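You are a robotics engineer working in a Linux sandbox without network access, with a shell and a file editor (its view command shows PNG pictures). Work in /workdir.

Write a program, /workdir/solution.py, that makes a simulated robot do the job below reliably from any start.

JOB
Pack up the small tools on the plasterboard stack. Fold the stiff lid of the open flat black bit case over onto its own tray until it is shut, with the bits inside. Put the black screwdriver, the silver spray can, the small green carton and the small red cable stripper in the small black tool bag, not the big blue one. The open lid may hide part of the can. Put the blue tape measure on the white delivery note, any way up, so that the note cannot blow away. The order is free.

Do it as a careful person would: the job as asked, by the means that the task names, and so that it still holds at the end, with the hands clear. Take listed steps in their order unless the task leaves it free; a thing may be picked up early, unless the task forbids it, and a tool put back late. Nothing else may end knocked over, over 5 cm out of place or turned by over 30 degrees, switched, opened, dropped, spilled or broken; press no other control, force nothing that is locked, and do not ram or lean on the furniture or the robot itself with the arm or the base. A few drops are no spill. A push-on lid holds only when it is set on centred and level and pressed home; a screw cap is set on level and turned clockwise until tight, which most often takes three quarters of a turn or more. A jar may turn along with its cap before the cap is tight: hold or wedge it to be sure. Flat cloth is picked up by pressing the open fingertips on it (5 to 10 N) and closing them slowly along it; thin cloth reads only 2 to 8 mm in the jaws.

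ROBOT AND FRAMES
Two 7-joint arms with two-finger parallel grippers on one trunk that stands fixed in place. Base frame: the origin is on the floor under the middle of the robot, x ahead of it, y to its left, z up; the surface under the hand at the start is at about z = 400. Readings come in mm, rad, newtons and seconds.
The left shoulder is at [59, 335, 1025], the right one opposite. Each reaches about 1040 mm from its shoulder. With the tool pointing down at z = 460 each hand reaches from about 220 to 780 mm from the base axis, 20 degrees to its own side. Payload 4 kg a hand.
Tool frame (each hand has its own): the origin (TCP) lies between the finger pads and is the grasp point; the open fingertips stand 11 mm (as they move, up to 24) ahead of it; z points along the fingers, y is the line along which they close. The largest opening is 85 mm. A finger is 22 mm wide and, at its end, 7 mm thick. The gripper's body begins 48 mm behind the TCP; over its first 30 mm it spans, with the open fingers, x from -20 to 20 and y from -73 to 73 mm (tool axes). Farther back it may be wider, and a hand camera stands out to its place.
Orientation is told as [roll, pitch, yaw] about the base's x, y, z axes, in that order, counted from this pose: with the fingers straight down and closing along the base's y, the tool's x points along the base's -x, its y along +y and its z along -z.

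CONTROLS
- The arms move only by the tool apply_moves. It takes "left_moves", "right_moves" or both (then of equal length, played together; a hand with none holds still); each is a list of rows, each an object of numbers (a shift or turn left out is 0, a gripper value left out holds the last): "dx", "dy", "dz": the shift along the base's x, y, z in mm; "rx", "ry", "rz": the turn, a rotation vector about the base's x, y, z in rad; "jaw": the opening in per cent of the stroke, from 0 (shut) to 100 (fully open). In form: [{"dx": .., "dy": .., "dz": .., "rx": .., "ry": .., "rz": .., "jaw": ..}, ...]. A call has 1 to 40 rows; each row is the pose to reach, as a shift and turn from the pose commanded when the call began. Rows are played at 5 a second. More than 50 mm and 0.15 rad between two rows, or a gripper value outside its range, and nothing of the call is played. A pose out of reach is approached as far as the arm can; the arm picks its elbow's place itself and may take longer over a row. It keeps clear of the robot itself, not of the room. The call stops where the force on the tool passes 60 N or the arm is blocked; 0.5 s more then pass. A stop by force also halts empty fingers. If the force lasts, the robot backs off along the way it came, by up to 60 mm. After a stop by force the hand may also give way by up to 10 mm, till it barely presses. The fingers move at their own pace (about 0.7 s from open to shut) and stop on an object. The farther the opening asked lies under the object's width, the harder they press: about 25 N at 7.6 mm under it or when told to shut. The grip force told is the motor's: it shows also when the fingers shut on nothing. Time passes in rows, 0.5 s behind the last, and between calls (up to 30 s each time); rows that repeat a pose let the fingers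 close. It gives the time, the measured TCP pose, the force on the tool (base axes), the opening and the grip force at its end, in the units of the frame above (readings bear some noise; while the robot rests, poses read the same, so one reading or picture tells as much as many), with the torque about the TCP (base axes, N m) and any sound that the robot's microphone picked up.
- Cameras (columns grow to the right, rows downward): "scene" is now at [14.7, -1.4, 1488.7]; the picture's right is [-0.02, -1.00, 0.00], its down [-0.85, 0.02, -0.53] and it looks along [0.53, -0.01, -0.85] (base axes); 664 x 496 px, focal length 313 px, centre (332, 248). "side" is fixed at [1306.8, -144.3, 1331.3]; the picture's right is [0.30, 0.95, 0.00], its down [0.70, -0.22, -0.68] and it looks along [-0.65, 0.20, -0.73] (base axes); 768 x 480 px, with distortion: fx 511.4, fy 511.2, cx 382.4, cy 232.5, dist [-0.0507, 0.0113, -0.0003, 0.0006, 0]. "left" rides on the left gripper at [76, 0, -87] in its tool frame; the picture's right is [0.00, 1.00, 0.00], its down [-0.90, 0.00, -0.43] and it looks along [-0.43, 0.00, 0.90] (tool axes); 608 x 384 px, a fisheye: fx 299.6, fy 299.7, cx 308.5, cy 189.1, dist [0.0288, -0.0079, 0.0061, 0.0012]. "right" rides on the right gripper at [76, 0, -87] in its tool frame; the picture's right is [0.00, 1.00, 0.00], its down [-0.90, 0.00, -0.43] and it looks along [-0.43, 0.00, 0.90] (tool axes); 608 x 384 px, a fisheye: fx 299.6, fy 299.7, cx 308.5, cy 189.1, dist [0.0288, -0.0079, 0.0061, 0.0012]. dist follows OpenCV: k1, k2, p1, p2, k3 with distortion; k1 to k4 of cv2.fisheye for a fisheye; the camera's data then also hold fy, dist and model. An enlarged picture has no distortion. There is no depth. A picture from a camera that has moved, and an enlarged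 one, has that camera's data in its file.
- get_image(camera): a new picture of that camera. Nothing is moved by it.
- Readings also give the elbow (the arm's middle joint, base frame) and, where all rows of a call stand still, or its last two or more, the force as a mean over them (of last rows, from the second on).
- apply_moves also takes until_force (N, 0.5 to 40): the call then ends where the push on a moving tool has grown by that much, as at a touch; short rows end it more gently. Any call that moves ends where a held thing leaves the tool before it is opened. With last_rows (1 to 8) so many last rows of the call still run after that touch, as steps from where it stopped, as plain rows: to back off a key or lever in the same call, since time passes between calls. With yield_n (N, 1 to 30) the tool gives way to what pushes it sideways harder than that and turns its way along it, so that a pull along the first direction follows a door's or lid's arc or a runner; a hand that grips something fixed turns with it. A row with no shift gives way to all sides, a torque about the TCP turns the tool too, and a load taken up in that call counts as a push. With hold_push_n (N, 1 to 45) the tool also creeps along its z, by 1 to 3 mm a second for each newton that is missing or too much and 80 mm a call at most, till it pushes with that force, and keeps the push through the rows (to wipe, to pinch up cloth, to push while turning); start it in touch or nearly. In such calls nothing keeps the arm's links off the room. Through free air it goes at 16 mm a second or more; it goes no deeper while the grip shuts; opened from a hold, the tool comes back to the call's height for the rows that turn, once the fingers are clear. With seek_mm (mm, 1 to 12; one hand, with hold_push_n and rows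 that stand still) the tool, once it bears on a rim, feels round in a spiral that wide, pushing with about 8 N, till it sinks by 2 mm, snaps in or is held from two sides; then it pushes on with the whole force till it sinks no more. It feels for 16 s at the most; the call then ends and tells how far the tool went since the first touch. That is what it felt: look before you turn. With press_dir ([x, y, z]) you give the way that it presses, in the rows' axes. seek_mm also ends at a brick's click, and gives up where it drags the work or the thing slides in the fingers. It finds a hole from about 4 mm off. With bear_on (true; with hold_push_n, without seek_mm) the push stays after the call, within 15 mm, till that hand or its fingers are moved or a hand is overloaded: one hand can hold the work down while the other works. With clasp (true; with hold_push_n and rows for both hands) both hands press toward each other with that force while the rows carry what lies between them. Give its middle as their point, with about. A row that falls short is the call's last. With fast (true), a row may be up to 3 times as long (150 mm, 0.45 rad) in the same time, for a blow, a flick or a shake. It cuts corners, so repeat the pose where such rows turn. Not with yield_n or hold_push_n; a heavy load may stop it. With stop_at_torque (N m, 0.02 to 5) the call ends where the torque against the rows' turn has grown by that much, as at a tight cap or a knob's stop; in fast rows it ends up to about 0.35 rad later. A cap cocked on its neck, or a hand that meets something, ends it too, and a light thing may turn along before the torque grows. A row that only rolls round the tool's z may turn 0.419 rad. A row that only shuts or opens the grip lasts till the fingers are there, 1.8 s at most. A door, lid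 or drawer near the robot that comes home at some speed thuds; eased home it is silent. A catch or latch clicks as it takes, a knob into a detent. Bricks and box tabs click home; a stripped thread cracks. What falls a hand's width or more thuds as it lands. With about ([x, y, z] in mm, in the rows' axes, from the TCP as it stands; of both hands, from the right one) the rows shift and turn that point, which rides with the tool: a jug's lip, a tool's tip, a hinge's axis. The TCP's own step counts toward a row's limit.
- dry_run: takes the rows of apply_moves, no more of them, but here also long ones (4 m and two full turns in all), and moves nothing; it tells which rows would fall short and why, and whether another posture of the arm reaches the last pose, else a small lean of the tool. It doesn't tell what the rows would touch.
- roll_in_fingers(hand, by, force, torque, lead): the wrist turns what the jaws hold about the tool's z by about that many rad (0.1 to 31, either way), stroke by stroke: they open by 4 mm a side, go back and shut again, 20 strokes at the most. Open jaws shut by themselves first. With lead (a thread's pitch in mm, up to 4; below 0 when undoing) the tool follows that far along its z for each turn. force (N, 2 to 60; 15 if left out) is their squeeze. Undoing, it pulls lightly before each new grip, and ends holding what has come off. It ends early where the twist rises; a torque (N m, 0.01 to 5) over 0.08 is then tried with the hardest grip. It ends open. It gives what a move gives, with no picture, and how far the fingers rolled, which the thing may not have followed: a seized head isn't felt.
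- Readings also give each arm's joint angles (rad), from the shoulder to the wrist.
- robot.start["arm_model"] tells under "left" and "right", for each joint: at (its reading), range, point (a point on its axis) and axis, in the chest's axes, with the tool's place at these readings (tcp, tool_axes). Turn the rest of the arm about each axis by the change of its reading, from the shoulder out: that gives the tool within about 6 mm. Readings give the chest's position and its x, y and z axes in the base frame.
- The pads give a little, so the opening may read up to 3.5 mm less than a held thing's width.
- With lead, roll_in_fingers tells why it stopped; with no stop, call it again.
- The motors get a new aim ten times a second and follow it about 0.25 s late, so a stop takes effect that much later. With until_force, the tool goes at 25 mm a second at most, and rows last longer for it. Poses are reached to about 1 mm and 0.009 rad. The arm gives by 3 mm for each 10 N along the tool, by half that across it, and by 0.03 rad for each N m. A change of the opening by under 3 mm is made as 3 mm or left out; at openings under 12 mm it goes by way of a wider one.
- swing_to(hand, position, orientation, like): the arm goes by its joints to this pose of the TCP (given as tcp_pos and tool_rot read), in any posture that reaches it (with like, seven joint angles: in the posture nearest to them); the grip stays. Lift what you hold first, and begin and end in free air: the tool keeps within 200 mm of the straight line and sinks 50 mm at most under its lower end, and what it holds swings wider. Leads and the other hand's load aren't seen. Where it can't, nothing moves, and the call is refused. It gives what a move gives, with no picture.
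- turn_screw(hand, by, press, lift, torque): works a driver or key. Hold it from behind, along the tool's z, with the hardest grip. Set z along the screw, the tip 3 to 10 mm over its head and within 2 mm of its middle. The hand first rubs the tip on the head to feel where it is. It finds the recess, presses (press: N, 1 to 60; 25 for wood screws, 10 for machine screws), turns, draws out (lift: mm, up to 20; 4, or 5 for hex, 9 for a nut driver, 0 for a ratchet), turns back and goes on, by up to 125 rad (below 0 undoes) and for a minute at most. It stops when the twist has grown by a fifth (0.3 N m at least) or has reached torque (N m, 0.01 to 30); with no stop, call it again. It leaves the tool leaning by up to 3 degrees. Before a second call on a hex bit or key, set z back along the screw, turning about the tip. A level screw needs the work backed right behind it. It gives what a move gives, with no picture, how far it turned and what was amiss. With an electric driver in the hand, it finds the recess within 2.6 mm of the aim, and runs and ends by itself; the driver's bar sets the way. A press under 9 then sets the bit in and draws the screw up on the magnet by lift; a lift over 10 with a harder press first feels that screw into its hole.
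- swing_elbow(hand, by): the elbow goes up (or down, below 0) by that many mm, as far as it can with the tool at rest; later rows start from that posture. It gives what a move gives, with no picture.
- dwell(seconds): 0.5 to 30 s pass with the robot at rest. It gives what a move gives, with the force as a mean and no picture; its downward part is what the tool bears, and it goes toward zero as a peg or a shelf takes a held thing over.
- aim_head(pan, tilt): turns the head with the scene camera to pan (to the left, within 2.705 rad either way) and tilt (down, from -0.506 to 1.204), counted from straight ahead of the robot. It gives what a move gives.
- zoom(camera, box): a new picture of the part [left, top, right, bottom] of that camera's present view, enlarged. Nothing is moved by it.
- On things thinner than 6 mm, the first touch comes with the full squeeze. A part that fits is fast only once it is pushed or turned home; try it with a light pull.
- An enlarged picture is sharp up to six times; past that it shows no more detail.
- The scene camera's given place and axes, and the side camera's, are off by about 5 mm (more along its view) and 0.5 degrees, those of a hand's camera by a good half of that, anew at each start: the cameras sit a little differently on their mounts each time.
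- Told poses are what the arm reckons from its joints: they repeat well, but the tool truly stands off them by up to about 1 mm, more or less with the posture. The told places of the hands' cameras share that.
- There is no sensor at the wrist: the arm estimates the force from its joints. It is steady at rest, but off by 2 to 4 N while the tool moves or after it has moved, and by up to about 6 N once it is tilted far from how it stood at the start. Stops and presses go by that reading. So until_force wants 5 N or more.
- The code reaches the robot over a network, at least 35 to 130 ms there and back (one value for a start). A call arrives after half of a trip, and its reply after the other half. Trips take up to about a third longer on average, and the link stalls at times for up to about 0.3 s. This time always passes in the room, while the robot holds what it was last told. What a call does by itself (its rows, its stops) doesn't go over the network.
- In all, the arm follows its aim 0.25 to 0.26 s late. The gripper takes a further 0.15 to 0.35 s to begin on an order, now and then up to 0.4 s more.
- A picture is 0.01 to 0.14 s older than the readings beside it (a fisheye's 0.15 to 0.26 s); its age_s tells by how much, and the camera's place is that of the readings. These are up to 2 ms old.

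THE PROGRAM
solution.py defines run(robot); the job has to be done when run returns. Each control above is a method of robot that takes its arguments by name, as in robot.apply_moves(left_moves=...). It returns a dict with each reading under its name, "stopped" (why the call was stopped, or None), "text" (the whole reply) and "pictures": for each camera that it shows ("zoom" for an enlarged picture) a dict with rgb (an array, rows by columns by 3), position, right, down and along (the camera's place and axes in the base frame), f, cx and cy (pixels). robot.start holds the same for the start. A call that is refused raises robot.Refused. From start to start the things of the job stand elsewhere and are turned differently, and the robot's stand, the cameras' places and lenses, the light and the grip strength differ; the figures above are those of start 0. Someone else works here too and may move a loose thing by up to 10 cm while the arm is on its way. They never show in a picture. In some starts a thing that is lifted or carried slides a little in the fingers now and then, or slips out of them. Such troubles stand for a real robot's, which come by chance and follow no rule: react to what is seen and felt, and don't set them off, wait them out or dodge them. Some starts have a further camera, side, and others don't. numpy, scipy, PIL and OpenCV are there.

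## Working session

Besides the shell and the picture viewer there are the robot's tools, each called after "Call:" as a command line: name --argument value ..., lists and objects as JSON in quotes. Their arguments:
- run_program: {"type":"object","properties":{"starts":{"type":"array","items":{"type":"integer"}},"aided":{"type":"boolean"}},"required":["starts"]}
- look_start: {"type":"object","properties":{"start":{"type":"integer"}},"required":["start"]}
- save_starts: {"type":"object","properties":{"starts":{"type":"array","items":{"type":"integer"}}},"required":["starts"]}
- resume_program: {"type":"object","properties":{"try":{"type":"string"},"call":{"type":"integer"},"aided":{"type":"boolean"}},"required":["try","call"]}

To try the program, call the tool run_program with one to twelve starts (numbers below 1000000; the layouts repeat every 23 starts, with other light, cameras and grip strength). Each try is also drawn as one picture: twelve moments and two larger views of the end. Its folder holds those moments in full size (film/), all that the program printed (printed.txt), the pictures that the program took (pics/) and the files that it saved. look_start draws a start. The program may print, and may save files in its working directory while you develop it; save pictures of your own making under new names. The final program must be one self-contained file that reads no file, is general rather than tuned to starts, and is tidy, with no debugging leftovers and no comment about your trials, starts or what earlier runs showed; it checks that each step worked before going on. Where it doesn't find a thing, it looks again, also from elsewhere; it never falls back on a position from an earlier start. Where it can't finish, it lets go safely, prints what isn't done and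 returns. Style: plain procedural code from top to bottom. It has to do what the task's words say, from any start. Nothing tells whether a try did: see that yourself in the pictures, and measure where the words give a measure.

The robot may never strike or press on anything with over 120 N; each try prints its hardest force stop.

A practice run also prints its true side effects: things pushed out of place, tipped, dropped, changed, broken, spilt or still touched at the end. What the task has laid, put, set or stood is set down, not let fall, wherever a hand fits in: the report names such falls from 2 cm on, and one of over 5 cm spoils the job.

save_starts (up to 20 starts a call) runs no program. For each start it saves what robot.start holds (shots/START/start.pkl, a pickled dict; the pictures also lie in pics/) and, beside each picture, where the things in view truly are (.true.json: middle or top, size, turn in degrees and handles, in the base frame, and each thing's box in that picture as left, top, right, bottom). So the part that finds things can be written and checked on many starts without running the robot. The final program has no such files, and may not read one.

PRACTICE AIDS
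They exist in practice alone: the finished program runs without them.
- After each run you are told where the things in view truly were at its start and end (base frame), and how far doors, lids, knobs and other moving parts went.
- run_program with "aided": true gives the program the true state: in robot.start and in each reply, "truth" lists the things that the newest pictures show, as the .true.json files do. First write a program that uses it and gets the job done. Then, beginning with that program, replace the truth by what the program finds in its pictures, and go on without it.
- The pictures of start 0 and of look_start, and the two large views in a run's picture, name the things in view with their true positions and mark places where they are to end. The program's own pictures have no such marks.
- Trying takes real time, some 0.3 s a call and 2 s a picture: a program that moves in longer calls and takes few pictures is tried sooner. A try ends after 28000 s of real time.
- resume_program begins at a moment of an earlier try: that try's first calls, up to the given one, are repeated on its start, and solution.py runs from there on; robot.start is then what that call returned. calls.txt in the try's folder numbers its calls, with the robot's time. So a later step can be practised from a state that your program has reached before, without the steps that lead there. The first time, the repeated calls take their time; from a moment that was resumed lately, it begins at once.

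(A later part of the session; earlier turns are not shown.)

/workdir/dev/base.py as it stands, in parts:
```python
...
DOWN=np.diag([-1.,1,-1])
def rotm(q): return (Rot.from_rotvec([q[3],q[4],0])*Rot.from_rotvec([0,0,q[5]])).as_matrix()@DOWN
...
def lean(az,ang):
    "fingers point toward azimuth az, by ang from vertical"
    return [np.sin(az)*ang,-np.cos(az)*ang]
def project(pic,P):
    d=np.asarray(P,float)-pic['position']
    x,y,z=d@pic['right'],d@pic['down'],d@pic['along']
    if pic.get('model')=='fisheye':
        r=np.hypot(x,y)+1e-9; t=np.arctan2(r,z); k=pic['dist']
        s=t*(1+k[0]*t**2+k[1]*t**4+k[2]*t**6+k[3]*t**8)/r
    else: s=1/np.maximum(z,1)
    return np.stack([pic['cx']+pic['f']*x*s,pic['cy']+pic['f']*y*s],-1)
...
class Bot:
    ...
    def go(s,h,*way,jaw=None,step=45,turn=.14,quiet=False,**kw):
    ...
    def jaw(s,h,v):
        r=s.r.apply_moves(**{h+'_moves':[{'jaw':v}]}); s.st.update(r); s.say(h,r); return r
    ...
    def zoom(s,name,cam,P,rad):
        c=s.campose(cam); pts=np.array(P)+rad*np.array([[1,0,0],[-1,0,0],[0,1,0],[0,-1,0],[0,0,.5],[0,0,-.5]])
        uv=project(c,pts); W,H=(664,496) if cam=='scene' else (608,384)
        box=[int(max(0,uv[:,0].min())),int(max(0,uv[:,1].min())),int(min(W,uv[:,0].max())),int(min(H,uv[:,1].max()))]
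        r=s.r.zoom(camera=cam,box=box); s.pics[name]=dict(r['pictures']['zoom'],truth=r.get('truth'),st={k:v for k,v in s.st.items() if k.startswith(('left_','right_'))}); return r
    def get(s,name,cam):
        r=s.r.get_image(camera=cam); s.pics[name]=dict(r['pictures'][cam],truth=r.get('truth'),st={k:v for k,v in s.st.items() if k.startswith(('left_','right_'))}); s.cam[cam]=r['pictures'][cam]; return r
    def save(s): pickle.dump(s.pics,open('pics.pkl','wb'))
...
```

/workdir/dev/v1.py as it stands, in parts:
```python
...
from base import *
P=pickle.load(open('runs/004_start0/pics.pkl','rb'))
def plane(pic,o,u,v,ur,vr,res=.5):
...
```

View /workdir/view/a.png

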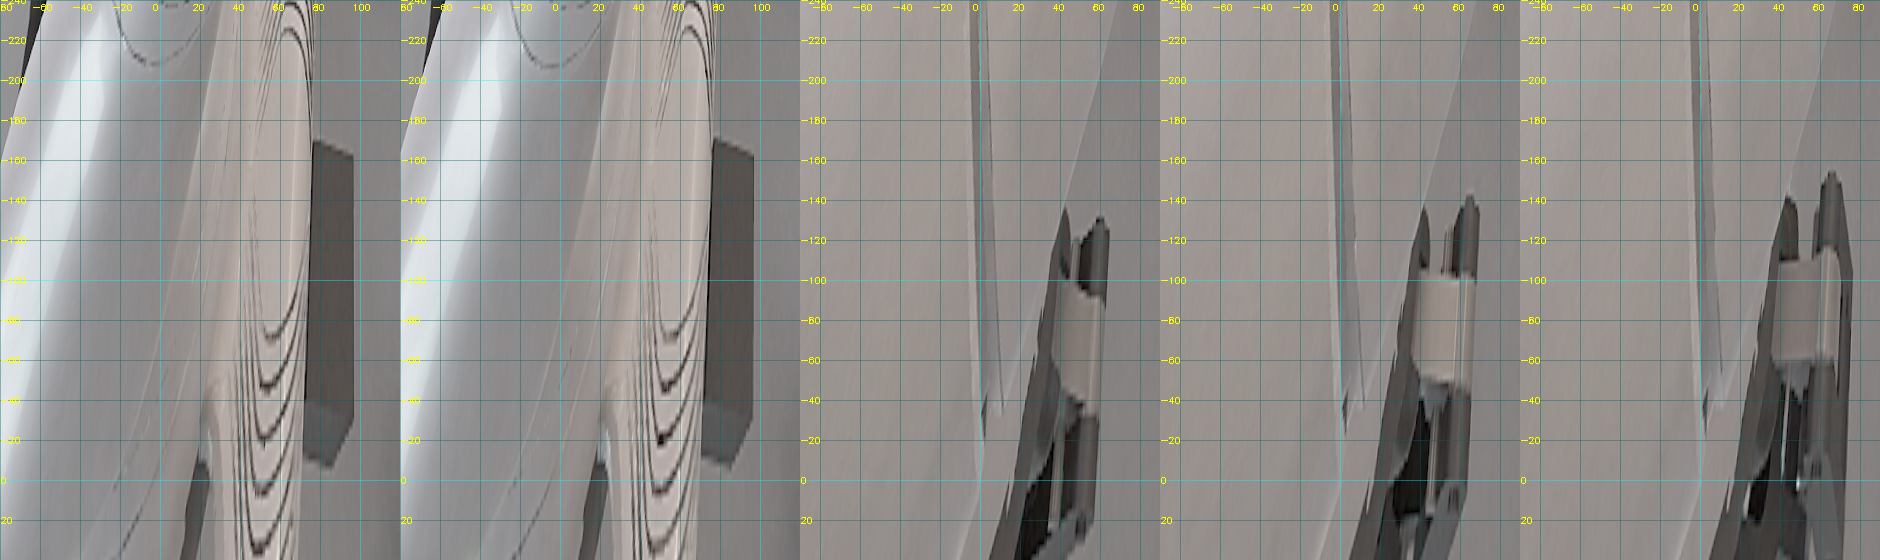

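View /workdir/view/b.png

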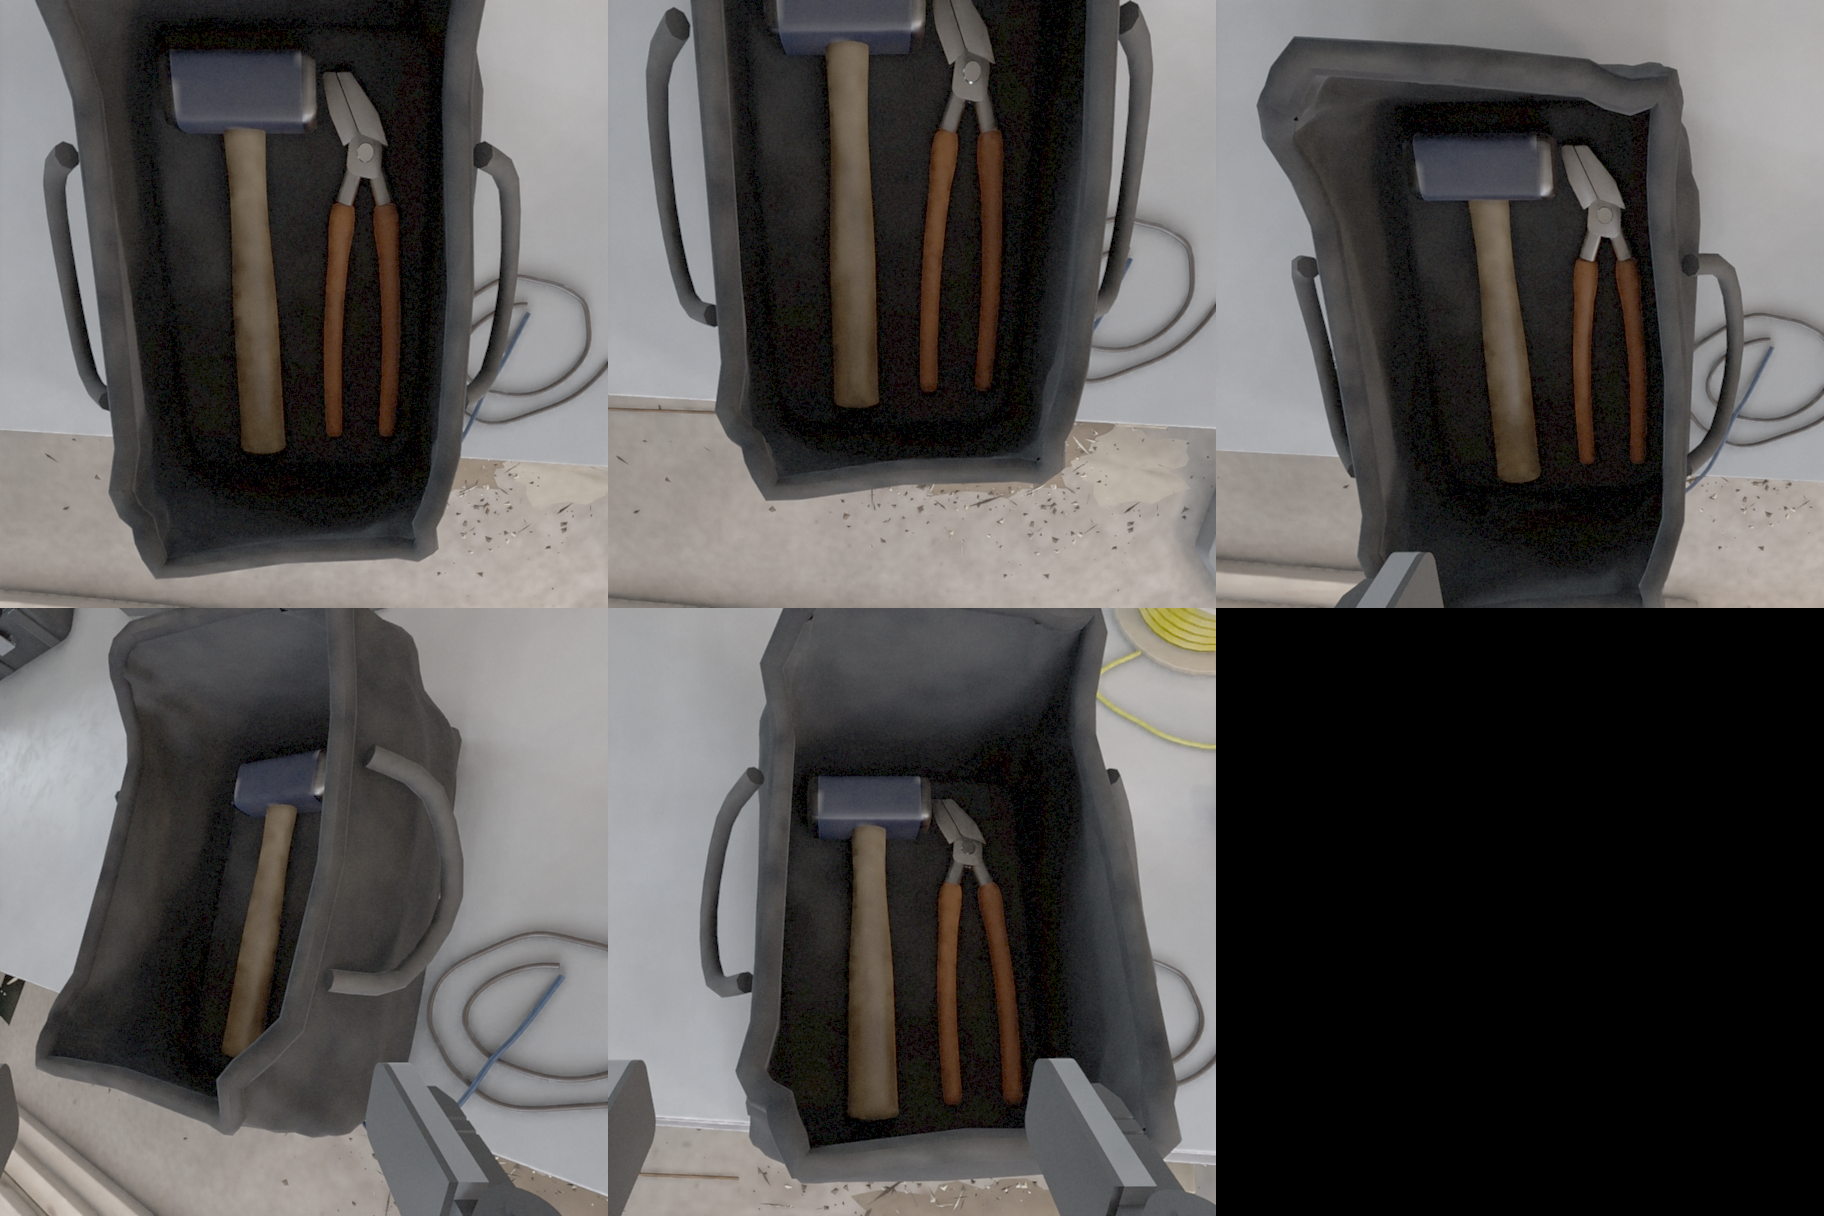

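```bash
cd /workdir
cat > solution.py <<'E'
import sys; sys.path.insert(0,'/workdir/dev')
from base import *
def run(robot):
    b=Bot(robot)
    b.go('right',[450,-560,950,0,0,0],quiet=True)
    # bag probing
    a=np.radians(-39); e=np.array([np.cos(a),np.sin(a),0]); f=np.array([-e[1],e[0],0]); C=np.array([784,357,0.]); up=np.array([0,0,1.])
    def Q(u,v,z,t=.3): return [*(C+u*e+v*f+z*up),*lean(-.3,t),a+np.pi]
    def rel():
        q=b.q('left'); tip=q[:3]+rotm(q)[:,2]*24; return np.round([(tip-C)@e,(tip-C)@f,tip[2]],1).tolist()
    b.go('left',Q(-60,0,750),jaw=0,quiet=True)
    def probe(name,start,end):
        b.go('left',start,quiet=True); r=b.go('left',end,step=3,until_force=5,quiet=True); print(name,'tip',rel(),r['stopped'],r['left_wrist_force']); b.go('left',start,quiet=True)
    for z in (575,555):
        probe('side-',Q(0,-30,z),Q(0,-110,z)); probe('side+',Q(0,30,z),Q(0,110,z))
    probe('near',Q(-90,0,580),Q(-170,0,580))
    probe('side-near',Q(-80,-30,575),Q(-80,-110,575)); probe('side+near',Q(-80,30,575),Q(-80,110,575))
    b.go('left',Q(0,0,660),quiet=True)
    for u,v in [(0,-88),(0,88),(-90,-88),(-90,88),(-143,0),(-143,60),(80,-88)]:
        b.go('left',Q(u,v,660),quiet=True)
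        probe('top',Q(u,v,635),Q(u,v,545)); b.go('left',Q(u,v,660),quiet=True)
    b.go('left',Q(0,0,660),quiet=True)
    probe('floor',Q(-20,0,500),Q(-20,0,420))
    b.go('left',Q(-20,0,750),quiet=True)
    b.zoom('bag','left',[784,357,520],220)
    def shot(n): b.zoom(n,'scene',b.q('left')[:3]-rotm(b.q('left'))[:,2]*110,190)
    t=lean(-np.pi/2,1.45)
    b.go('left',[620,0,800,*t,np.pi/2]); shot('h3')
    b.jaw('left',50); shot('h4')
    b.jaw('left',100); shot('h5')
    b.go('left',[620,0,800,*t,np.pi*.75]); shot('h1')
    b.go('left',[620,0,800,*t,np.pi*1.25]); shot('h2')
    b.jaw('left',50); shot('h6')
    b.jaw('left',0); shot('h7')
    b.save()
E
```

```text
(no output)
```

Call:
run_program --starts '[0]'

```text
start 0: the program ran to its end; ended at 135 s after 79 calls; force stops 0; side effects: none; picture: runs/005_start0/film.png
truly, at the start (base frame, mm): bit case lid middle [644.0, -178.0, 468.0], turned to 100.0 degrees (shut 0.0, open 110.0); flat screwdriver middle [530.0, 106.0, 415.0], turned -45.0 degrees; small tool bag top [784.0, 357.0, 421.0], turned -39.0 degrees; silicone spray can middle [808.0, -195.0, 426.0], turned -81.0 degrees; cable stripper middle [682.0, 41.0, 413.0], turned 45.0 degrees; panel pins box middle [319.0, -131.0, 420.0], turned -98.0 degrees; tape measure middle [558.0, -310.0, 433.0], turned 58.0 degrees; delivery note middle [438.0, -42.0, 400.0], its own corners [[348.0, -49.0, 400.0], [415.0, -130.0, 400.0], [529.0, -36.0, 400.0], [462.0, 45.0, 400.0]], 100% lying open
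truly, at the end (base frame, mm): bit case lid middle [644.0, -178.0, 468.0], turned to 100.0 degrees (shut 0.0, open 110.0); flat screwdriver middle [530.0, 106.0, 415.0], turned -45.0 degrees; small tool bag top [783.0, 362.0, 420.0], turned -40.0 degrees; silicone spray can middle [808.0, -195.0, 426.0], turned -81.0 degrees; cable stripper middle [682.0, 41.0, 413.0], turned 45.0 degrees; panel pins box middle [319.0, -131.0, 420.0], turned -98.0 degrees; tape measure middle [558.0, -310.0, 433.0], turned 58.0 degrees; delivery note middle [438.0, -42.0, 400.0], its own corners [[348.0, -49.0, 400.0], [415.0, -130.0, 400.0], [529.0, -36.0, 400.0], [462.0, 45.0, 400.0]], 100% lying open; tape scrap middle [642.0, -15.0, 407.0], turned -45.0 degrees; driver bit middle [635.0, -82.0, 407.0], turned -62.0 degrees; sheath scrap middle [641.0, 65.0, 403.0], turned -25.0 degrees; driver bit middle [621.0, -98.0, 407.0], turned -57.0 degrees; driver bit middle [605.0, -116.0, 407.0], turned -52.0 degrees; driver bit middle [577.0, -120.0, 407.0], turned -62.0 degrees; bit case middle [603.0, -115.0, 405.0], turned -147.0 degrees; driver bit middle [564.0, -136.0, 407.0], turned -57.0 degrees
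truly, parts that move: bit case lid turns from 0 (shut) to 110 (open) degrees: 100 at the start, 100 to 100 on the way, 100 at the end
r along as the tool got [1.3, -0.9, 0.4]
top tip [-82.6, -85.5, 586.6] stopped in row 11 (left hand): the force on the tool changed by as much as was asked; the commanded pose now lies on the row's line, as far along as the tool got [0.5, 0.1, 1.5]
top tip [-83.5, 90.2, 574.5] stopped in row 15 (left hand): the force on the tool changed by as much as was asked; the commanded pose now lies on the row's line, as far along as the tool got [0.5, 0.7, 0.2]
top tip [-136.1, 3.1, 601.8] stopped in row 6 (left hand): the force on the tool changed by as much as was asked; the commanded pose now lies on the row's line, as far along as the tool got [0.2, 0.2, 0.6]
top tip [-133.7, 62.7, 608.9] stopped in row 4 (left hand): the force on the tool changed by as much as was asked; the commanded pose now lies on the row's line, as far along as the tool got [4.4, -0.7, 1.9]
top tip [87.6, -85.7, 577.7] stopped in row 14 (left hand): the force on the tool changed by as much as was asked; the commanded pose now lies on the row's line, as far along as the tool got [1.1, 1.7, 1.6]
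floor tip [-13.6, 3.1, 423.2] stopped in row 21 (left hand): the force on the tool changed by as much as was asked; the commanded pose now lies on the row's line, as far along as the tool got [-0.6, 0.0, 2.6]
124.5 left q [620.4, 0.2, 799.4, -1.45, -0.0, 1.57] err [0.4, 0.2, -0.6] F [3.9, 0.6, 1.0] T [0.08, 0.23, -0.4] w 0.0 19.3 J [-0.48, 1.82, -1.31, 1.26, -0.02, 0.74, 1.92] None []
126.0 left q [620.3, 0.3, 799.3, -1.45, -0.0, 1.57] err None F [3.8, 0.6, 1.0] T [0.08, 0.24, -0.39] w 42.2 0.1 J [-0.48, 1.82, -1.31, 1.26, -0.02, 0.74, 1.92] None []
127.4 left q [620.3, 0.3, 799.3, -1.45, -0.0, 1.58] err None F [3.9, 0.6, 0.9] T [0.07, 0.24, -0.4] w 84.8 0.0 J [-0.48, 1.82, -1.31, 1.26, -0.02, 0.74, 1.92] None []
129.4 left q [620.1, 0.4, 800.0, -1.45, 0.01, 2.35] err [0.1, 0.4, 0.0] F [1.8, -0.8, 1.4] T [0.24, 0.17, -0.06] w 84.8 0.1 J [-0.45, 1.72, -1.14, 1.25, -0.29, 0.78, 1.31] None []
132.6 left q [619.4, -0.2, 800.1, -1.45, -0.0, 3.93] err [-0.6, -0.2, 0.1] F [3.2, -1.1, 0.2] T [0.11, 0.2, -0.21] w 84.8 0.0 J [-0.36, 1.56, -0.83, 1.28, -0.77, 0.89, 0.04] None []
134.1 left q [619.5, -0.2, 800.1, -1.45, -0.0, 3.93] err None F [3.2, -1.2, 0.2] T [0.11, 0.19, -0.2] w 42.9 0.0 J [-0.36, 1.56, -0.83, 1.28, -0.77, 0.89, 0.04] None []
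135.3 left q [619.5, -0.1, 800.1, -1.45, -0.0, 3.93] err None F [3.2, -1.1, 0.2] T [0.12, 0.2, -0.21] w 0.0 13.8 J [-0.36, 1.56, -0.83, 1.27, -0.77, 0.89, 0.04] None []
```

```bash
cd /workdir; grep tip runs/005_start0/printed.txt | sed 's/(left hand).*got//' ; sed -i 's/004_start0/005_start0/; /^ims=\[\]$/,$d' dev/v1.py; cat >> dev/v1.py <<'E'
ims=[]
for n in ['h1','h2','h6','h7']:
    p=P[n]; st=p['st']; o=np.array(st['left_tcp_pos']); R=Rot.from_euler('xyz',st['left_tool_rot']).as_matrix()@DOWN
    print(n,(p['position']-o)@R,st['left_gripper_width'])
    c=(p['position']-o)@R; side=abs(c[1])>abs(c[0])
    ims.append(plane(p,o,R[:,0] if side else R[:,1],R[:,2],(-70,120) if side else (-90,90),(-240,40)))
cv2.imwrite('view/a.png',np.hstack(ims)[...,::-1])
E
python3 dev/v1.py
```

```text
side- tip [7.1, -72.9, 552.7] stopped in row 18  [1.3, 0.3, 1.2]
side+ tip [7.0, 76.8, 551.6] stopped in row 18  [0.7, -0.2, 0.6]
side- tip [6.9, -51.4, 532.1] stopped in row 11  [-0.1, 0.2, 0.1]
side+ tip [6.6, 72.9, 532.6] stopped in row 16  [1.8, -0.4, 0.4]
near tip [-106.4, 2.8, 557.4] stopped in row 11  [1.8, 0.4, 0.5]
side-near tip [-72.0, -71.4, 552.8] stopped in row 18  [2.0, 0.8, 0.2]
side+near tip [-72.9, 78.3, 550.5] stopped in row 18  [-0.4, 0.5, 0.0]
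top tip [6.3, -84.5, 575.8] stopped in row 15  [0.2, 0.2, -0.2]
top tip [6.3, 90.1, 575.0] stopped in row 14  [1.3, -0.9, 0.4]
top tip [-82.6, -85.5, 586.6] stopped in row 11  [0.5, 0.1, 1.5]
top tip [-83.5, 90.2, 574.5] stopped in row 15  [0.5, 0.7, 0.2]
top tip [-136.1, 3.1, 601.8] stopped in row 6  [0.2, 0.2, 0.6]
top tip [-133.7, 62.7, 608.9] stopped in row 4  [4.4, -0.7, 1.9]
top tip [87.6, -85.7, 577.7] stopped in row 14  [1.1, 1.7, 1.6]
floor tip [-13.6, 3.1, 423.2] stopped in row 21  [-0.6, 0.0, 2.6]
h1 [ 56.59978266 912.07211401 -75.76947568] 84.8
h2 [-910.78735382   56.30876342  -84.43464505] 84.8
h6 [-910.85811196   56.23810024  -84.43468462] 42.9
h7 [-910.86690194   56.24684648  -84.3354564 ] 0.0
```

View /workdir/view/a.png

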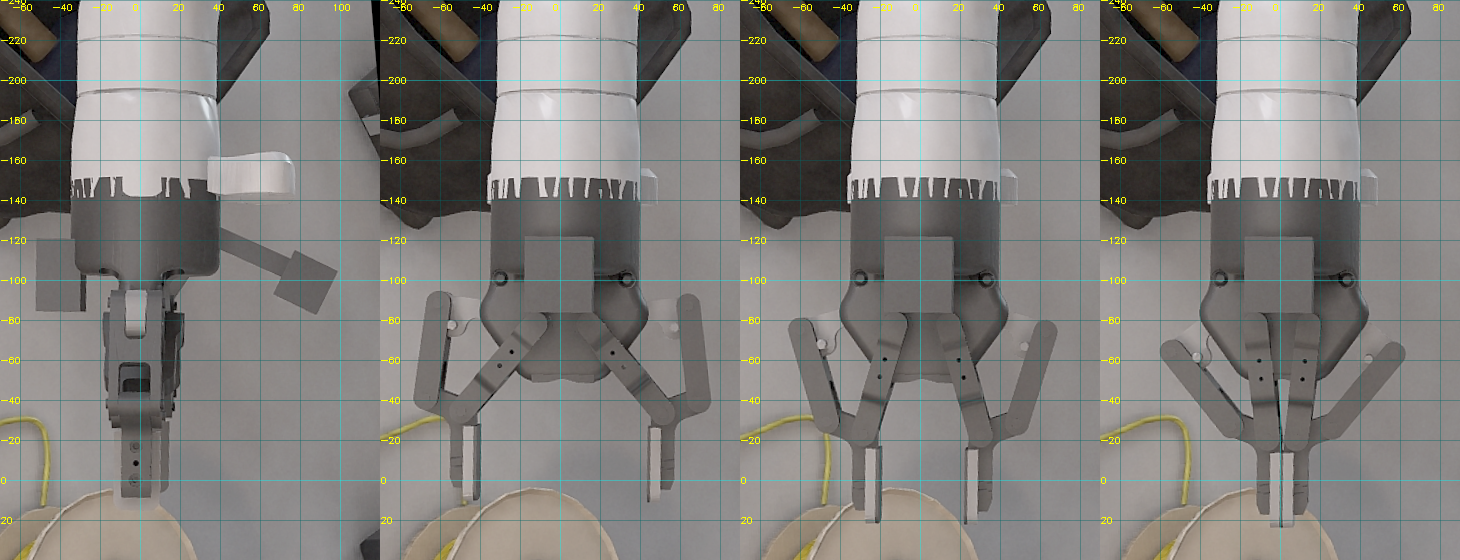

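```bash
cd /workdir
cat > dev/motion.py <<'E'
import cv2
import numpy as np
from scipy.spatial.transform import Rotation

TABLE = 400.0
HANDS = ("left", "right")
WRIST = 309.5
UPPER_ARM, FOREARM = 420.9, 314.4
MAX_STRETCH, MIN_STRETCH = 728.0, 330.0


# ---------------------------------------------------------------- poses
# A pose is [x, y, z, heading, pitch, roll]. The heading is the side on which the hand's camera sits,
# the pitch swings the fingers toward that side, and the roll turns the hand about that direction.

def unit(angle):
    return np.array([np.cos(angle), np.sin(angle), 0.0])


def wrap(angle):
    return (angle + np.pi) % (2 * np.pi) - np.pi


def axes_of(pose):
    pose = np.asarray(pose, float)
    turn = Rotation.from_euler("ZXY", pose[..., [3, 5, 4]] * [1, 1, -1]).as_matrix()
    return turn * [1, -1, -1]


def raised(pose, by):
    return pose + np.array([0, 0, by, 0, 0, 0])


def pose_now(job, hand):
    axes = Rotation.from_euler("xyz", job["read"][hand + "_tool_rot"]).as_matrix() * [-1, 1, -1]
    heading, roll, pitch = Rotation.from_matrix(axes * [1, -1, -1]).as_euler("ZXY")
    near = job["heading"][hand]
    return np.r_[job["read"][hand + "_tcp_pos"], near + wrap(heading - near), -pitch, roll]


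def arm_offset(job, hand, poses):
    """From the shoulder to the wrist's centre."""
    return poses[..., :3] - WRIST * axes_of(poses)[..., 2] - job["shoulder"][hand]


def middle_heading(job, hand, poses):
    """The heading at which the last joint stands in the middle of its range."""
    offset = poses[..., :3] - job["shoulder"][hand]
    return 0.8 * np.arctan2(offset[..., 1], offset[..., 0]) + (-0.3 if hand == "left" else 0.3)


def unwind(job, hand, poses):
    poses = np.array(poses, float)
    middle = middle_heading(job, hand, poses)
    poses[..., 3] = middle + wrap(poses[..., 3] - middle)
    return poses


def strain(job, hand, poses):
    """How awkward poses are for an arm; infinite where they are out of reach."""
    offset = arm_offset(job, hand, poses)
    stretch = np.linalg.norm(offset, axis=-1)
    bend = np.arccos(np.clip((offset * axes_of(poses)[..., 2]).sum(-1) / stretch, -1, 1))
    cone = np.arccos(np.clip((stretch ** 2 + FOREARM ** 2 - UPPER_ARM ** 2) / (2 * stretch * FOREARM), -1, 1))
    twist = np.abs(wrap(poses[..., 3] - middle_heading(job, hand, poses)))
    cost = (np.clip((stretch - 705) / 23, 0, None) ** 2 + 3 * np.clip(cone + 0.15 - bend, 0, None)
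            + 3 * np.clip(twist - 2.5, 0, None))
    return np.where((stretch > MAX_STRETCH) | (stretch < MIN_STRETCH), np.inf, cost)


def path_through(job, hand, poses, step=45.0):
    """Poses one row apart along straight legs, drawn in where the arm would be overstretched."""
    path = []
    for a, b in zip(poses[:-1], poses[1:]):
        count = int(max(np.linalg.norm(b[:3] - a[:3]) / step, np.linalg.norm(b[3:] - a[3:]) / 0.125)) + 1
        leg = a + np.outer(np.arange(1, count + 1) / count, b - a)
        offset = arm_offset(job, hand, leg)
        out = np.hypot(offset[:, 0], offset[:, 1])
        allowed = np.clip(out, 250, np.sqrt(np.maximum(MAX_STRETCH ** 2 - offset[:, 2] ** 2, 250 ** 2)))
        leg[:, :2] += offset[:, :2] * (allowed / out - 1)[:, None]
        for pose in leg:
            last = path[-1] if path else a
            parts = int(np.linalg.norm(pose[:3] - last[:3]) / 48) + 1
            path += [last + (pose - last) * (i + 1) / parts for i in range(parts)]
    return np.array(path)


def rows_for(job, hand, path, opening=None):
    now = pose_now(job, hand)
    turns = Rotation.from_matrix(axes_of(path) @ axes_of(now).T).as_rotvec()
    rows = [dict(zip(("dx", "dy", "dz", "rx", "ry", "rz"), map(float, row)))
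            for row in np.c_[path[:, :3] - now[:3], turns]]
    if opening is not None:
        for row in rows:
            row["jaw"] = float(np.clip(opening / 0.85, 0, 100))
    return rows


def in_reach(job, hand, path):
    keep = np.unique(np.linspace(0, len(path) - 1, min(38, len(path) // 2 + 2)).round().astype(int))
    try:
        reply = job["robot"].dry_run(**{hand + "_moves": rows_for(job, hand, path[keep])})
    except job["robot"].Refused:
        return False
    return "short" not in reply["text"]


def play(job, hand, path, opening=None, **options):
    """Runs a path. Tells whether the hand got to its end without a stop."""
    for first in range(0, len(path), 38):
        part = path[first:first + 38]
        rows = rows_for(job, hand, np.vstack([part, part[-1:]]), opening)
        reply = job["robot"].apply_moves(**{hand + "_moves": rows}, **options)
        job["read"].update(reply)
        there = np.array(reply[hand + "_tcp_pos"])
        nearest = np.argmin(np.linalg.norm(part[:, :3] - there, axis=1)) if reply["stopped"] else -1
        job["heading"][hand] = part[nearest, 3]
        if reply["stopped"] or np.linalg.norm(there - part[-1, :3]) > 12:
            return False
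    return True


def move(job, hand, *poses, step=45.0, opening=None, **options):
    return play(job, hand, path_through(job, hand, [pose_now(job, hand), *poses], step), opening, **options)


def new_job(robot):
    start = robot.start
    job = {"robot": robot, "read": dict(start), "heading": {"left": -2.6, "right": 3.6}, "shoulder": {}}
    for hand in HANDS:
        job["shoulder"][hand] = np.array(start["chest position"]) + start["arm_model"][hand]["point"][1]
    job["home"] = {hand: pose_now(job, hand) for hand in HANDS}
    job["centre"] = (job["home"]["left"][:3] + job["home"]["right"][:3]) / 2
    return job
E
cat > solution.py <<'E'
import sys, pickle, os; sys.path.insert(0,'/workdir/dev')
from motion import *
from base import project
def run(robot):
    job=new_job(robot); pics={}
    print(job['home'])
    def keep(n,r,c):
        pics[n]=dict(r['pictures'][c],truth=r.get('truth'),camera=c,read={k:v for k,v in job['read'].items() if k.startswith(('left_','right_','head'))}); return r
    for h in HANDS:
        home=job['home'][h]; wrist=home[:3]-WRIST*axes_of(home)[:,2]
        for i,p in enumerate((-.12,.33)):
            q=home.copy(); q[4]=p; q[:3]=wrist+WRIST*axes_of(q)[:,2]
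            print(h,move(job,h,q),job['read'][h+'_joint angles'])
            keep(f'{h}{i}',robot.get_image(camera=h),h)
        s=1 if h=='left' else -1
        q=np.array([300,600*s,950,-2.1 if s>0 else 2.1,0,0])
        print(h,'park',move(job,h,q),job['read'][h+'_joint angles'],job['read']['stopped'])
    c=job['centre']; az=np.arctan2(c[1],c[0])
    job['read'].update(robot.aim_head(pan=float(az),tilt=1.05))
    r=keep('scene',robot.get_image(camera='scene'),'scene'); cam=r['pictures']['scene']
    for i,(a,b) in enumerate([(450,200),(450,-200),(780,250),(780,-250)]):
        u,v=project(cam,a*unit(az)+b*unit(az+np.pi/2)+[0,0,400])
        keep(f'tile{i}',robot.zoom(camera='scene',box=[int(u-100),int(v-75),int(u+100),int(v+75)]),'zoom')
    T={t['name']:t for p in pics.values() for t in p['truth']}
    lid=T['bit case lid']; a=np.array(lid['axis']); a/=np.linalg.norm(a); n=np.array([-a[1],a[0],0]); H=np.array(lid['pivot']); up=np.array([0,0,1.])
    pts=[]
    for th in np.radians(np.r_[112:5:-4]):
        rho=np.interp(th,[.8,1.75],[85,105])
        pts.append(H+rho*(np.cos(th)*n+np.sin(th)*up)+22*(-np.sin(th)*n+np.cos(th)*up))
    pts=np.array(pts); best=[]
    hn=np.arctan2(n[1],n[0])
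    for h in HANDS:
        for hd in (hn,hn+np.pi):
            for p in np.radians([-20,-10,0,10,20]):
                for r in np.radians([-20,-10,0,10,20]):
                    Q=np.c_[pts,np.tile([hd,p,r],(len(pts),1))]; Q[:,3]=unwind(job,h,Q[0])[3]; Q[:,:3]-=14*axes_of(Q[0])[:,2]
                    best.append((strain(job,h,Q).max()+5*(p*p+r*r),h,Q))
    best.sort(key=lambda t:t[0]); cost,h,Q=best[0]; print(cost,h,Q[0])
    path=path_through(job,h,[pose_now(job,h),raised(Q[0],250),raised(Q[0],100)])
    print('reach',in_reach(job,h,np.vstack([path,Q])))
    play(job,h,path); keep('case',robot.get_image(camera=h),h)
    move(job,h,Q[0],opening=0)
    print(play(job,h,Q),job['read'][h+'_wrist_force'])
    print(move(job,h,raised(Q[-1],-25),step=2,until_force=10),job['read']['stopped'],pose_now(job,h),job['read'][h+'_wrist_force'],job['read']['text'].split('\n')[-3:])
    move(job,h,raised(Q[-1],150),opening=85)
    r=keep('shut',robot.get_image(camera=h),h)
    for t in r['truth']:
        if t['name']=='bit case lid': print('RESULT',t['now'],np.array(t['pivot'])-H,t['axis'],lid['axis'])
    pickle.dump(pics,open('pics.pkl','wb'))
    sys.stdout.flush()
E
```

```text
(no output)
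```

Call:
run_program --starts '[2,3,5,6]' --aided true

```text
start 2: the program crashed; ended at 19 s after 21 calls; force stops 0; side effects: none; picture: runs/006_start2/film.png
truly, at the start (base frame, mm): bit case lid middle [581.0, 229.0, 468.0], turned to 100.0 degrees (shut 0.0, open 110.0); flat screwdriver middle [300.0, 350.0, 415.0], turned 0.0 degrees; small tool bag top [302.0, 707.0, 421.0], turned 6.0 degrees; silicone spray can middle [709.0, 334.0, 426.0], turned -36.0 degrees; cable stripper middle [504.0, 537.0, 413.0], turned -100.0 degrees; panel pins box middle [352.0, -57.0, 420.0], turned -163.0 degrees; tape measure middle [536.0, 68.0, 433.0], turned -78.0 degrees; delivery note middle [340.0, 180.0, 400.0], its own corners [[281.0, 111.0, 400.0], [385.0, 101.0, 400.0], [399.0, 249.0, 400.0], [295.0, 259.0, 400.0]], 100% lying open; earth wire spool middle [683.0, 451.0, 436.0], turned 0.0 degrees
truly, at the end (base frame, mm): bit case lid middle [581.0, 229.0, 468.0], turned to 100.0 degrees (shut 0.0, open 110.0); flat screwdriver middle [300.0, 350.0, 415.0], turned 0.0 degrees; small tool bag top [302.0, 707.0, 421.0], turned 6.0 degrees; silicone spray can middle [709.0, 334.0, 426.0], turned -36.0 degrees; cable stripper middle [504.0, 537.0, 413.0], turned -100.0 degrees; panel pins box middle [352.0, -57.0, 420.0], turned -163.0 degrees; tape measure middle [536.0, 68.0, 433.0], turned -78.0 degrees; delivery note middle [340.0, 180.0, 400.0], its own corners [[281.0, 111.0, 400.0], [385.0, 101.0, 400.0], [399.0, 249.0, 400.0], [295.0, 259.0, 400.0]], 100% lying open
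truly, parts that move: bit case lid turns from 0 (shut) to 110 (open) degrees: 100 at the start, 100 to 100 on the way, 100 at the end
{'left': array([ 4.82400000e+02,  5.11800000e+02,  8.32500000e+02, -3.13959265e+00,
       -0.00000000e+00,  2.00000000e-03]), 'right': array([370.9       ,  62.        , 874.7       ,   3.14159265,
        -0.        ,   0.        ])}
left True [-0.175, 0.63, 0.353, 1.766, -0.396, 0.71, -2.396]
left True [-0.087, 0.642, 0.496, 1.78, -0.15, 1.07, -2.517]
left park True [-0.168, 0.3, 0.862, 1.944, -0.265, 1.016, -3.03] None
right True [0.881, 0.62, -0.021, 1.571, 0.133, 0.878, 2.161]
right True [0.766, 0.635, -0.213, 1.567, -0.152, 1.15, 2.269]
right park True [-0.543, 0.241, 0.377, 1.934, -0.11, 0.986, 3.072] None
0.1523087098933543 left [ 6.23782947e+02  2.19975083e+02  5.13900268e+02 -2.11093333e-01
 -1.74532925e-01  0.00000000e+00]
reach False
Traceback (most recent call last):
  File "solution.py", line 43, in run
    print(play(job,h,Q),job['read'][h+'_wrist_force'])
          ~~~~^^^^^^^^^
  File "/workdir/dev/motion.py", line 113, in play
    reply = job["robot"].apply_moves(**{hand + "_moves": rows}, **options)
Refused: row 1 steps farther than a row can; nothing moved

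start 3: the program ran to its end; ended at 30 s after 24 calls; force stops 0; side effects: none; picture: runs/006_start3/film.png
truly, at the start (base frame, mm): bit case lid middle [714.0, -178.0, 468.0], turned to 100.0 degrees (shut 0.0, open 110.0); flat screwdriver middle [601.0, 106.0, 415.0], turned -45.0 degrees; small tool bag top [854.0, 357.0, 421.0], turned -39.0 degrees; silicone spray can middle [879.0, -194.0, 426.0], turned -81.0 degrees; cable stripper middle [768.0, 139.0, 413.0], turned 13.0 degrees; panel pins box middle [349.0, -208.0, 420.0], turned 166.0 degrees; tape measure middle [651.0, -337.0, 433.0], turned -82.0 degrees; delivery note middle [509.0, -42.0, 400.0], its own corners [[419.0, -49.0, 400.0], [485.0, -130.0, 400.0], [600.0, -36.0, 400.0], [533.0, 45.0, 400.0]], 100% lying open
truly, at the end (base frame, mm): bit case lid middle [672.0, -113.0, 422.0], turned to 2.4 degrees (shut 0.0, open 110.0); flat screwdriver middle [601.0, 106.0, 415.0], turned -45.0 degrees; small tool bag top [854.0, 357.0, 421.0], turned -39.0 degrees; silicone spray can middle [879.0, -194.0, 426.0], turned -81.0 degrees; cable stripper middle [768.0, 139.0, 413.0], turned 13.0 degrees; panel pins box middle [349.0, -208.0, 420.0], turned 166.0 degrees; tape measure middle [651.0, -337.0, 433.0], turned -82.0 degrees; delivery note middle [509.0, -42.0, 400.0], its own corners [[419.0, -49.0, 400.0], [485.0, -130.0, 400.0], [600.0, -36.0, 400.0], [533.0, 45.0, 400.0]], 100% lying open; driver bit middle [676.0, -116.0, 407.0], turned -52.0 degrees; driver bit middle [647.0, -120.0, 407.0], turned -62.0 degrees; driver bit middle [692.0, -98.0, 407.0], turned -57.0 degrees; driver bit middle [634.0, -135.0, 407.0], turned -57.0 degrees; driver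 bit middle [705.0, -82.0, 407.0], turned -62.0 degrees; bit case middle [673.0, -114.0, 405.0], turned -147.0 degrees; tape scrap middle [713.0, -15.0, 407.0], turned -45.0 degrees; sheath scrap middle [712.0, 65.0, 403.0], turned -25.0 degrees
truly, parts that move: bit case lid turns from 0 (shut) to 110 (open) degrees: 100 at the start, 2.2 to 100 on the way, 2.4 at the end
{'left': array([ 5.88500000e+02,  2.16900000e+02,  9.13400000e+02, -3.13959265e+00,
       -2.00000000e-03,  0.00000000e+00]), 'right': array([ 4.77200000e+02, -2.58600000e+02,  8.39200000e+02,  3.14159265e+00,
       -0.00000000e+00, -2.00000000e-03])}
left True [-0.19, 0.792, -0.778, 1.337, 0.635, 1.141, 2.492]
left True [-0.222, 0.805, -0.838, 1.346, 0.401, 1.513, 2.531]
left park True [-1.354, 0.304, -0.644, 1.904, 0.216, 1.002, 2.714] None
right True [-0.328, 0.677, -0.742, 1.861, 0.712, 0.756, 2.344]
right True [-0.389, 0.723, -0.862, 1.862, 0.438, 1.138, 2.466]
right park True [-1.396, 0.318, -0.7, 1.902, 0.243, 1.007, 2.69] None
0.1523087098933543 right [ 7.34985768e+02 -2.11200084e+02  5.13900268e+02  2.14213381e+00
 -1.74532925e-01  0.00000000e+00]
reach True
True [-1.2, 0.5, -0.6]
False stopped in row 8 (right hand): the force on the tool changed by as much as was asked; the commanded pose now lies on the row's line, as far along as the tool got [ 6.60100000e+02 -9.21000000e+01  4.50200000e+02  2.14659265e+00
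 -1.73000000e-01  2.22044605e-16] [-1.2, 3.5, 1.1] ['chest axes: [[1.0, 0.0, 0.0001], [0.0, 1.0, 0.0], [-0.0001, 0.0, 1.0]]', 'head pan, tilt: [-0.037, 1.051]', "stopped in row 8 (right hand): the force on the tool changed by as much as was asked; the commanded pose now lies on the row's line, as far along as the tool got"]
RESULT 2.4 [0. 1. 0.] [0.84, 0.54, 0.0] [0.84, 0.54, 0.0]

start 5: the program crashed; ended at 18 s after 21 calls; force stops 0; side effects: none; picture: runs/006_start5/film.png
truly, at the start (base frame, mm): bit case lid middle [608.0, -214.0, 468.0], turned to 100.0 degrees (shut 0.0, open 110.0); flat screwdriver middle [397.0, 89.0, 415.0], turned -140.0 degrees; small tool bag top [748.0, 322.0, 421.0], turned -39.0 degrees; silicone spray can middle [773.0, -230.0, 426.0], turned -81.0 degrees; cable stripper middle [517.0, 121.0, 413.0], turned -119.0 degrees; panel pins box middle [332.0, -340.0, 420.0], turned -56.0 degrees; tape measure middle [587.0, -310.0, 433.0], turned -11.0 degrees; delivery note middle [403.0, -78.0, 400.0], its own corners [[313.0, -84.0, 400.0], [379.0, -165.0, 400.0], [494.0, -71.0, 400.0], [427.0, 10.0, 400.0]], 100% lying open; frame sealant cartridge middle [646.0, -592.0, 570.0], turned -5.0 degrees
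truly, at the end (base frame, mm): bit case lid middle [608.0, -214.0, 468.0], turned to 100.0 degrees (shut 0.0, open 110.0); flat screwdriver middle [397.0, 89.0, 415.0], turned -140.0 degrees; small tool bag top [748.0, 322.0, 421.0], turned -39.0 degrees; silicone spray can middle [773.0, -230.0, 426.0], turned -81.0 degrees; cable stripper middle [517.0, 121.0, 413.0], turned -119.0 degrees; panel pins box middle [332.0, -340.0, 420.0], turned -56.0 degrees; tape measure middle [587.0, -310.0, 433.0], turned -11.0 degrees; delivery note middle [403.0, -78.0, 400.0], its own corners [[313.0, -84.0, 400.0], [379.0, -165.0, 400.0], [494.0, -71.0, 400.0], [427.0, 10.0, 400.0]], 100% lying open; frame sealant cartridge middle [646.0, -592.0, 570.0], turned -5.0 degrees; driver bit middle [528.0, -172.0, 407.0], turned -57.0 degrees; driver bit middle [541.0, -156.0, 407.0], turned -62.0 degrees
truly, parts that move: bit case lid turns from 0 (shut) to 110 (open) degrees: 100 at the start, 100 to 100 on the way, 100 at the end
{'left': array([608.3       , 152.7       , 892.9       ,  -3.14159265,
        -0.        ,   0.        ]), 'right': array([ 549.5       , -401.6       ,  875.1       ,    3.14159265,
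         -0.        ,    0.        ])}
left True [0.012, 0.85, -0.632, 1.211, 0.571, 1.136, 2.471]
left True [-0.026, 0.869, -0.712, 1.218, 0.349, 1.504, 2.505]
left park True [-1.229, 0.278, -0.476, 1.904, 0.148, 0.995, 2.786] None
right True [0.332, 0.716, 0.803, 1.607, -0.654, 0.976, -2.466]
right True [0.375, 0.73, 0.871, 1.62, -0.407, 1.349, -2.546]
right park True [0.082, 0.452, 1.299, 1.948, -0.494, 1.117, -2.758] None
0.0 right [ 630.30039028 -248.24505155  514.11295967    2.14213381    0.
    0.        ]
reach False
Traceback (most recent call last):
  File "solution.py", line 43, in run
    print(play(job,h,Q),job['read'][h+'_wrist_force'])
          ~~~~^^^^^^^^^
  File "/workdir/dev/motion.py", line 113, in play
    reply = job["robot"].apply_moves(**{hand + "_moves": rows}, **options)
Refused: row 1 steps farther than a row can; nothing moved

start 6: the program crashed; ended at 18 s after 21 calls; force stops 0; side effects: none; picture: runs/006_start6/film.png
truly, at the start (base frame, mm): bit case lid middle [631.0, 329.0, 468.0], turned to 100.0 degrees (shut 0.0, open 110.0); flat screwdriver middle [271.0, 304.0, 415.0], turned 104.0 degrees; small tool bag top [352.0, 807.0, 421.0], turned 6.0 degrees; silicone spray can middle [759.0, 434.0, 426.0], turned -36.0 degrees; cable stripper middle [606.0, 685.0, 413.0], turned 31.0 degrees; panel pins box middle [486.0, 81.0, 420.0], turned 70.0 degrees; tape measure middle [732.0, 49.0, 433.0], turned -44.0 degrees; delivery note middle [390.0, 280.0, 400.0], its own corners [[331.0, 211.0, 400.0], [435.0, 201.0, 400.0], [449.0, 349.0, 400.0], [345.0, 359.0, 400.0]], 100% lying open; sheath scrap middle [458.0, 500.0, 403.0], turned 20.0 degrees; tape scrap middle [515.0, 443.0, 407.0], turned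 0.0 degrees
truly, at the end (base frame, mm): bit case lid middle [631.0, 329.0, 468.0], turned to 100.0 degrees (shut 0.0, open 110.0); flat screwdriver middle [271.0, 304.0, 415.0], turned 104.0 degrees; small tool bag top [352.0, 807.0, 421.0], turned 6.0 degrees; silicone spray can middle [759.0, 434.0, 426.0], turned -36.0 degrees; cable stripper middle [606.0, 685.0, 413.0], turned 31.0 degrees; panel pins box middle [486.0, 81.0, 420.0], turned 70.0 degrees; tape measure middle [732.0, 49.0, 433.0], turned -44.0 degrees; delivery note middle [390.0, 280.0, 400.0], its own corners [[331.0, 211.0, 400.0], [435.0, 201.0, 400.0], [449.0, 349.0, 400.0], [345.0, 359.0, 400.0]], 100% lying open
truly, parts that move: bit case lid turns from 0 (shut) to 110 (open) degrees: 100 at the start, 100 to 100 on the way, 100 at the end
{'left': array([421.5       , 517.8       , 831.6       ,  -3.14159265,
        -0.        ,   0.        ]), 'right': array([458.        ,  41.8       , 822.8       ,   3.14159265,
        -0.        ,   0.        ])}
left True [-0.202, 0.546, 0.393, 1.955, -0.457, 0.621, -2.241]
left True [-0.068, 0.576, 0.592, 1.962, -0.147, 0.962, -2.421]
left park True [-0.124, 0.323, 0.941, 1.936, -0.307, 1.04, -2.985] None
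right True [0.716, 0.784, -0.058, 1.44, 0.164, 0.841, 2.283]
right True [0.614, 0.794, -0.243, 1.447, -0.065, 1.143, 2.372]
right park True [-0.564, 0.244, 0.356, 1.927, -0.108, 0.99, 3.068] None
0.0 left [ 6.71405837e+02  3.20484464e+02  5.14112960e+02 -2.11093333e-01
  0.00000000e+00  0.00000000e+00]
reach False
Traceback (most recent call last):
  File "solution.py", line 43, in run
    print(play(job,h,Q),job['read'][h+'_wrist_force'])
          ~~~~^^^^^^^^^
  File "/workdir/dev/motion.py", line 113, in play
    reply = job["robot"].apply_moves(**{hand + "_moves": rows}, **options)
Refused: row 1 steps farther than a row can; nothing moved
```

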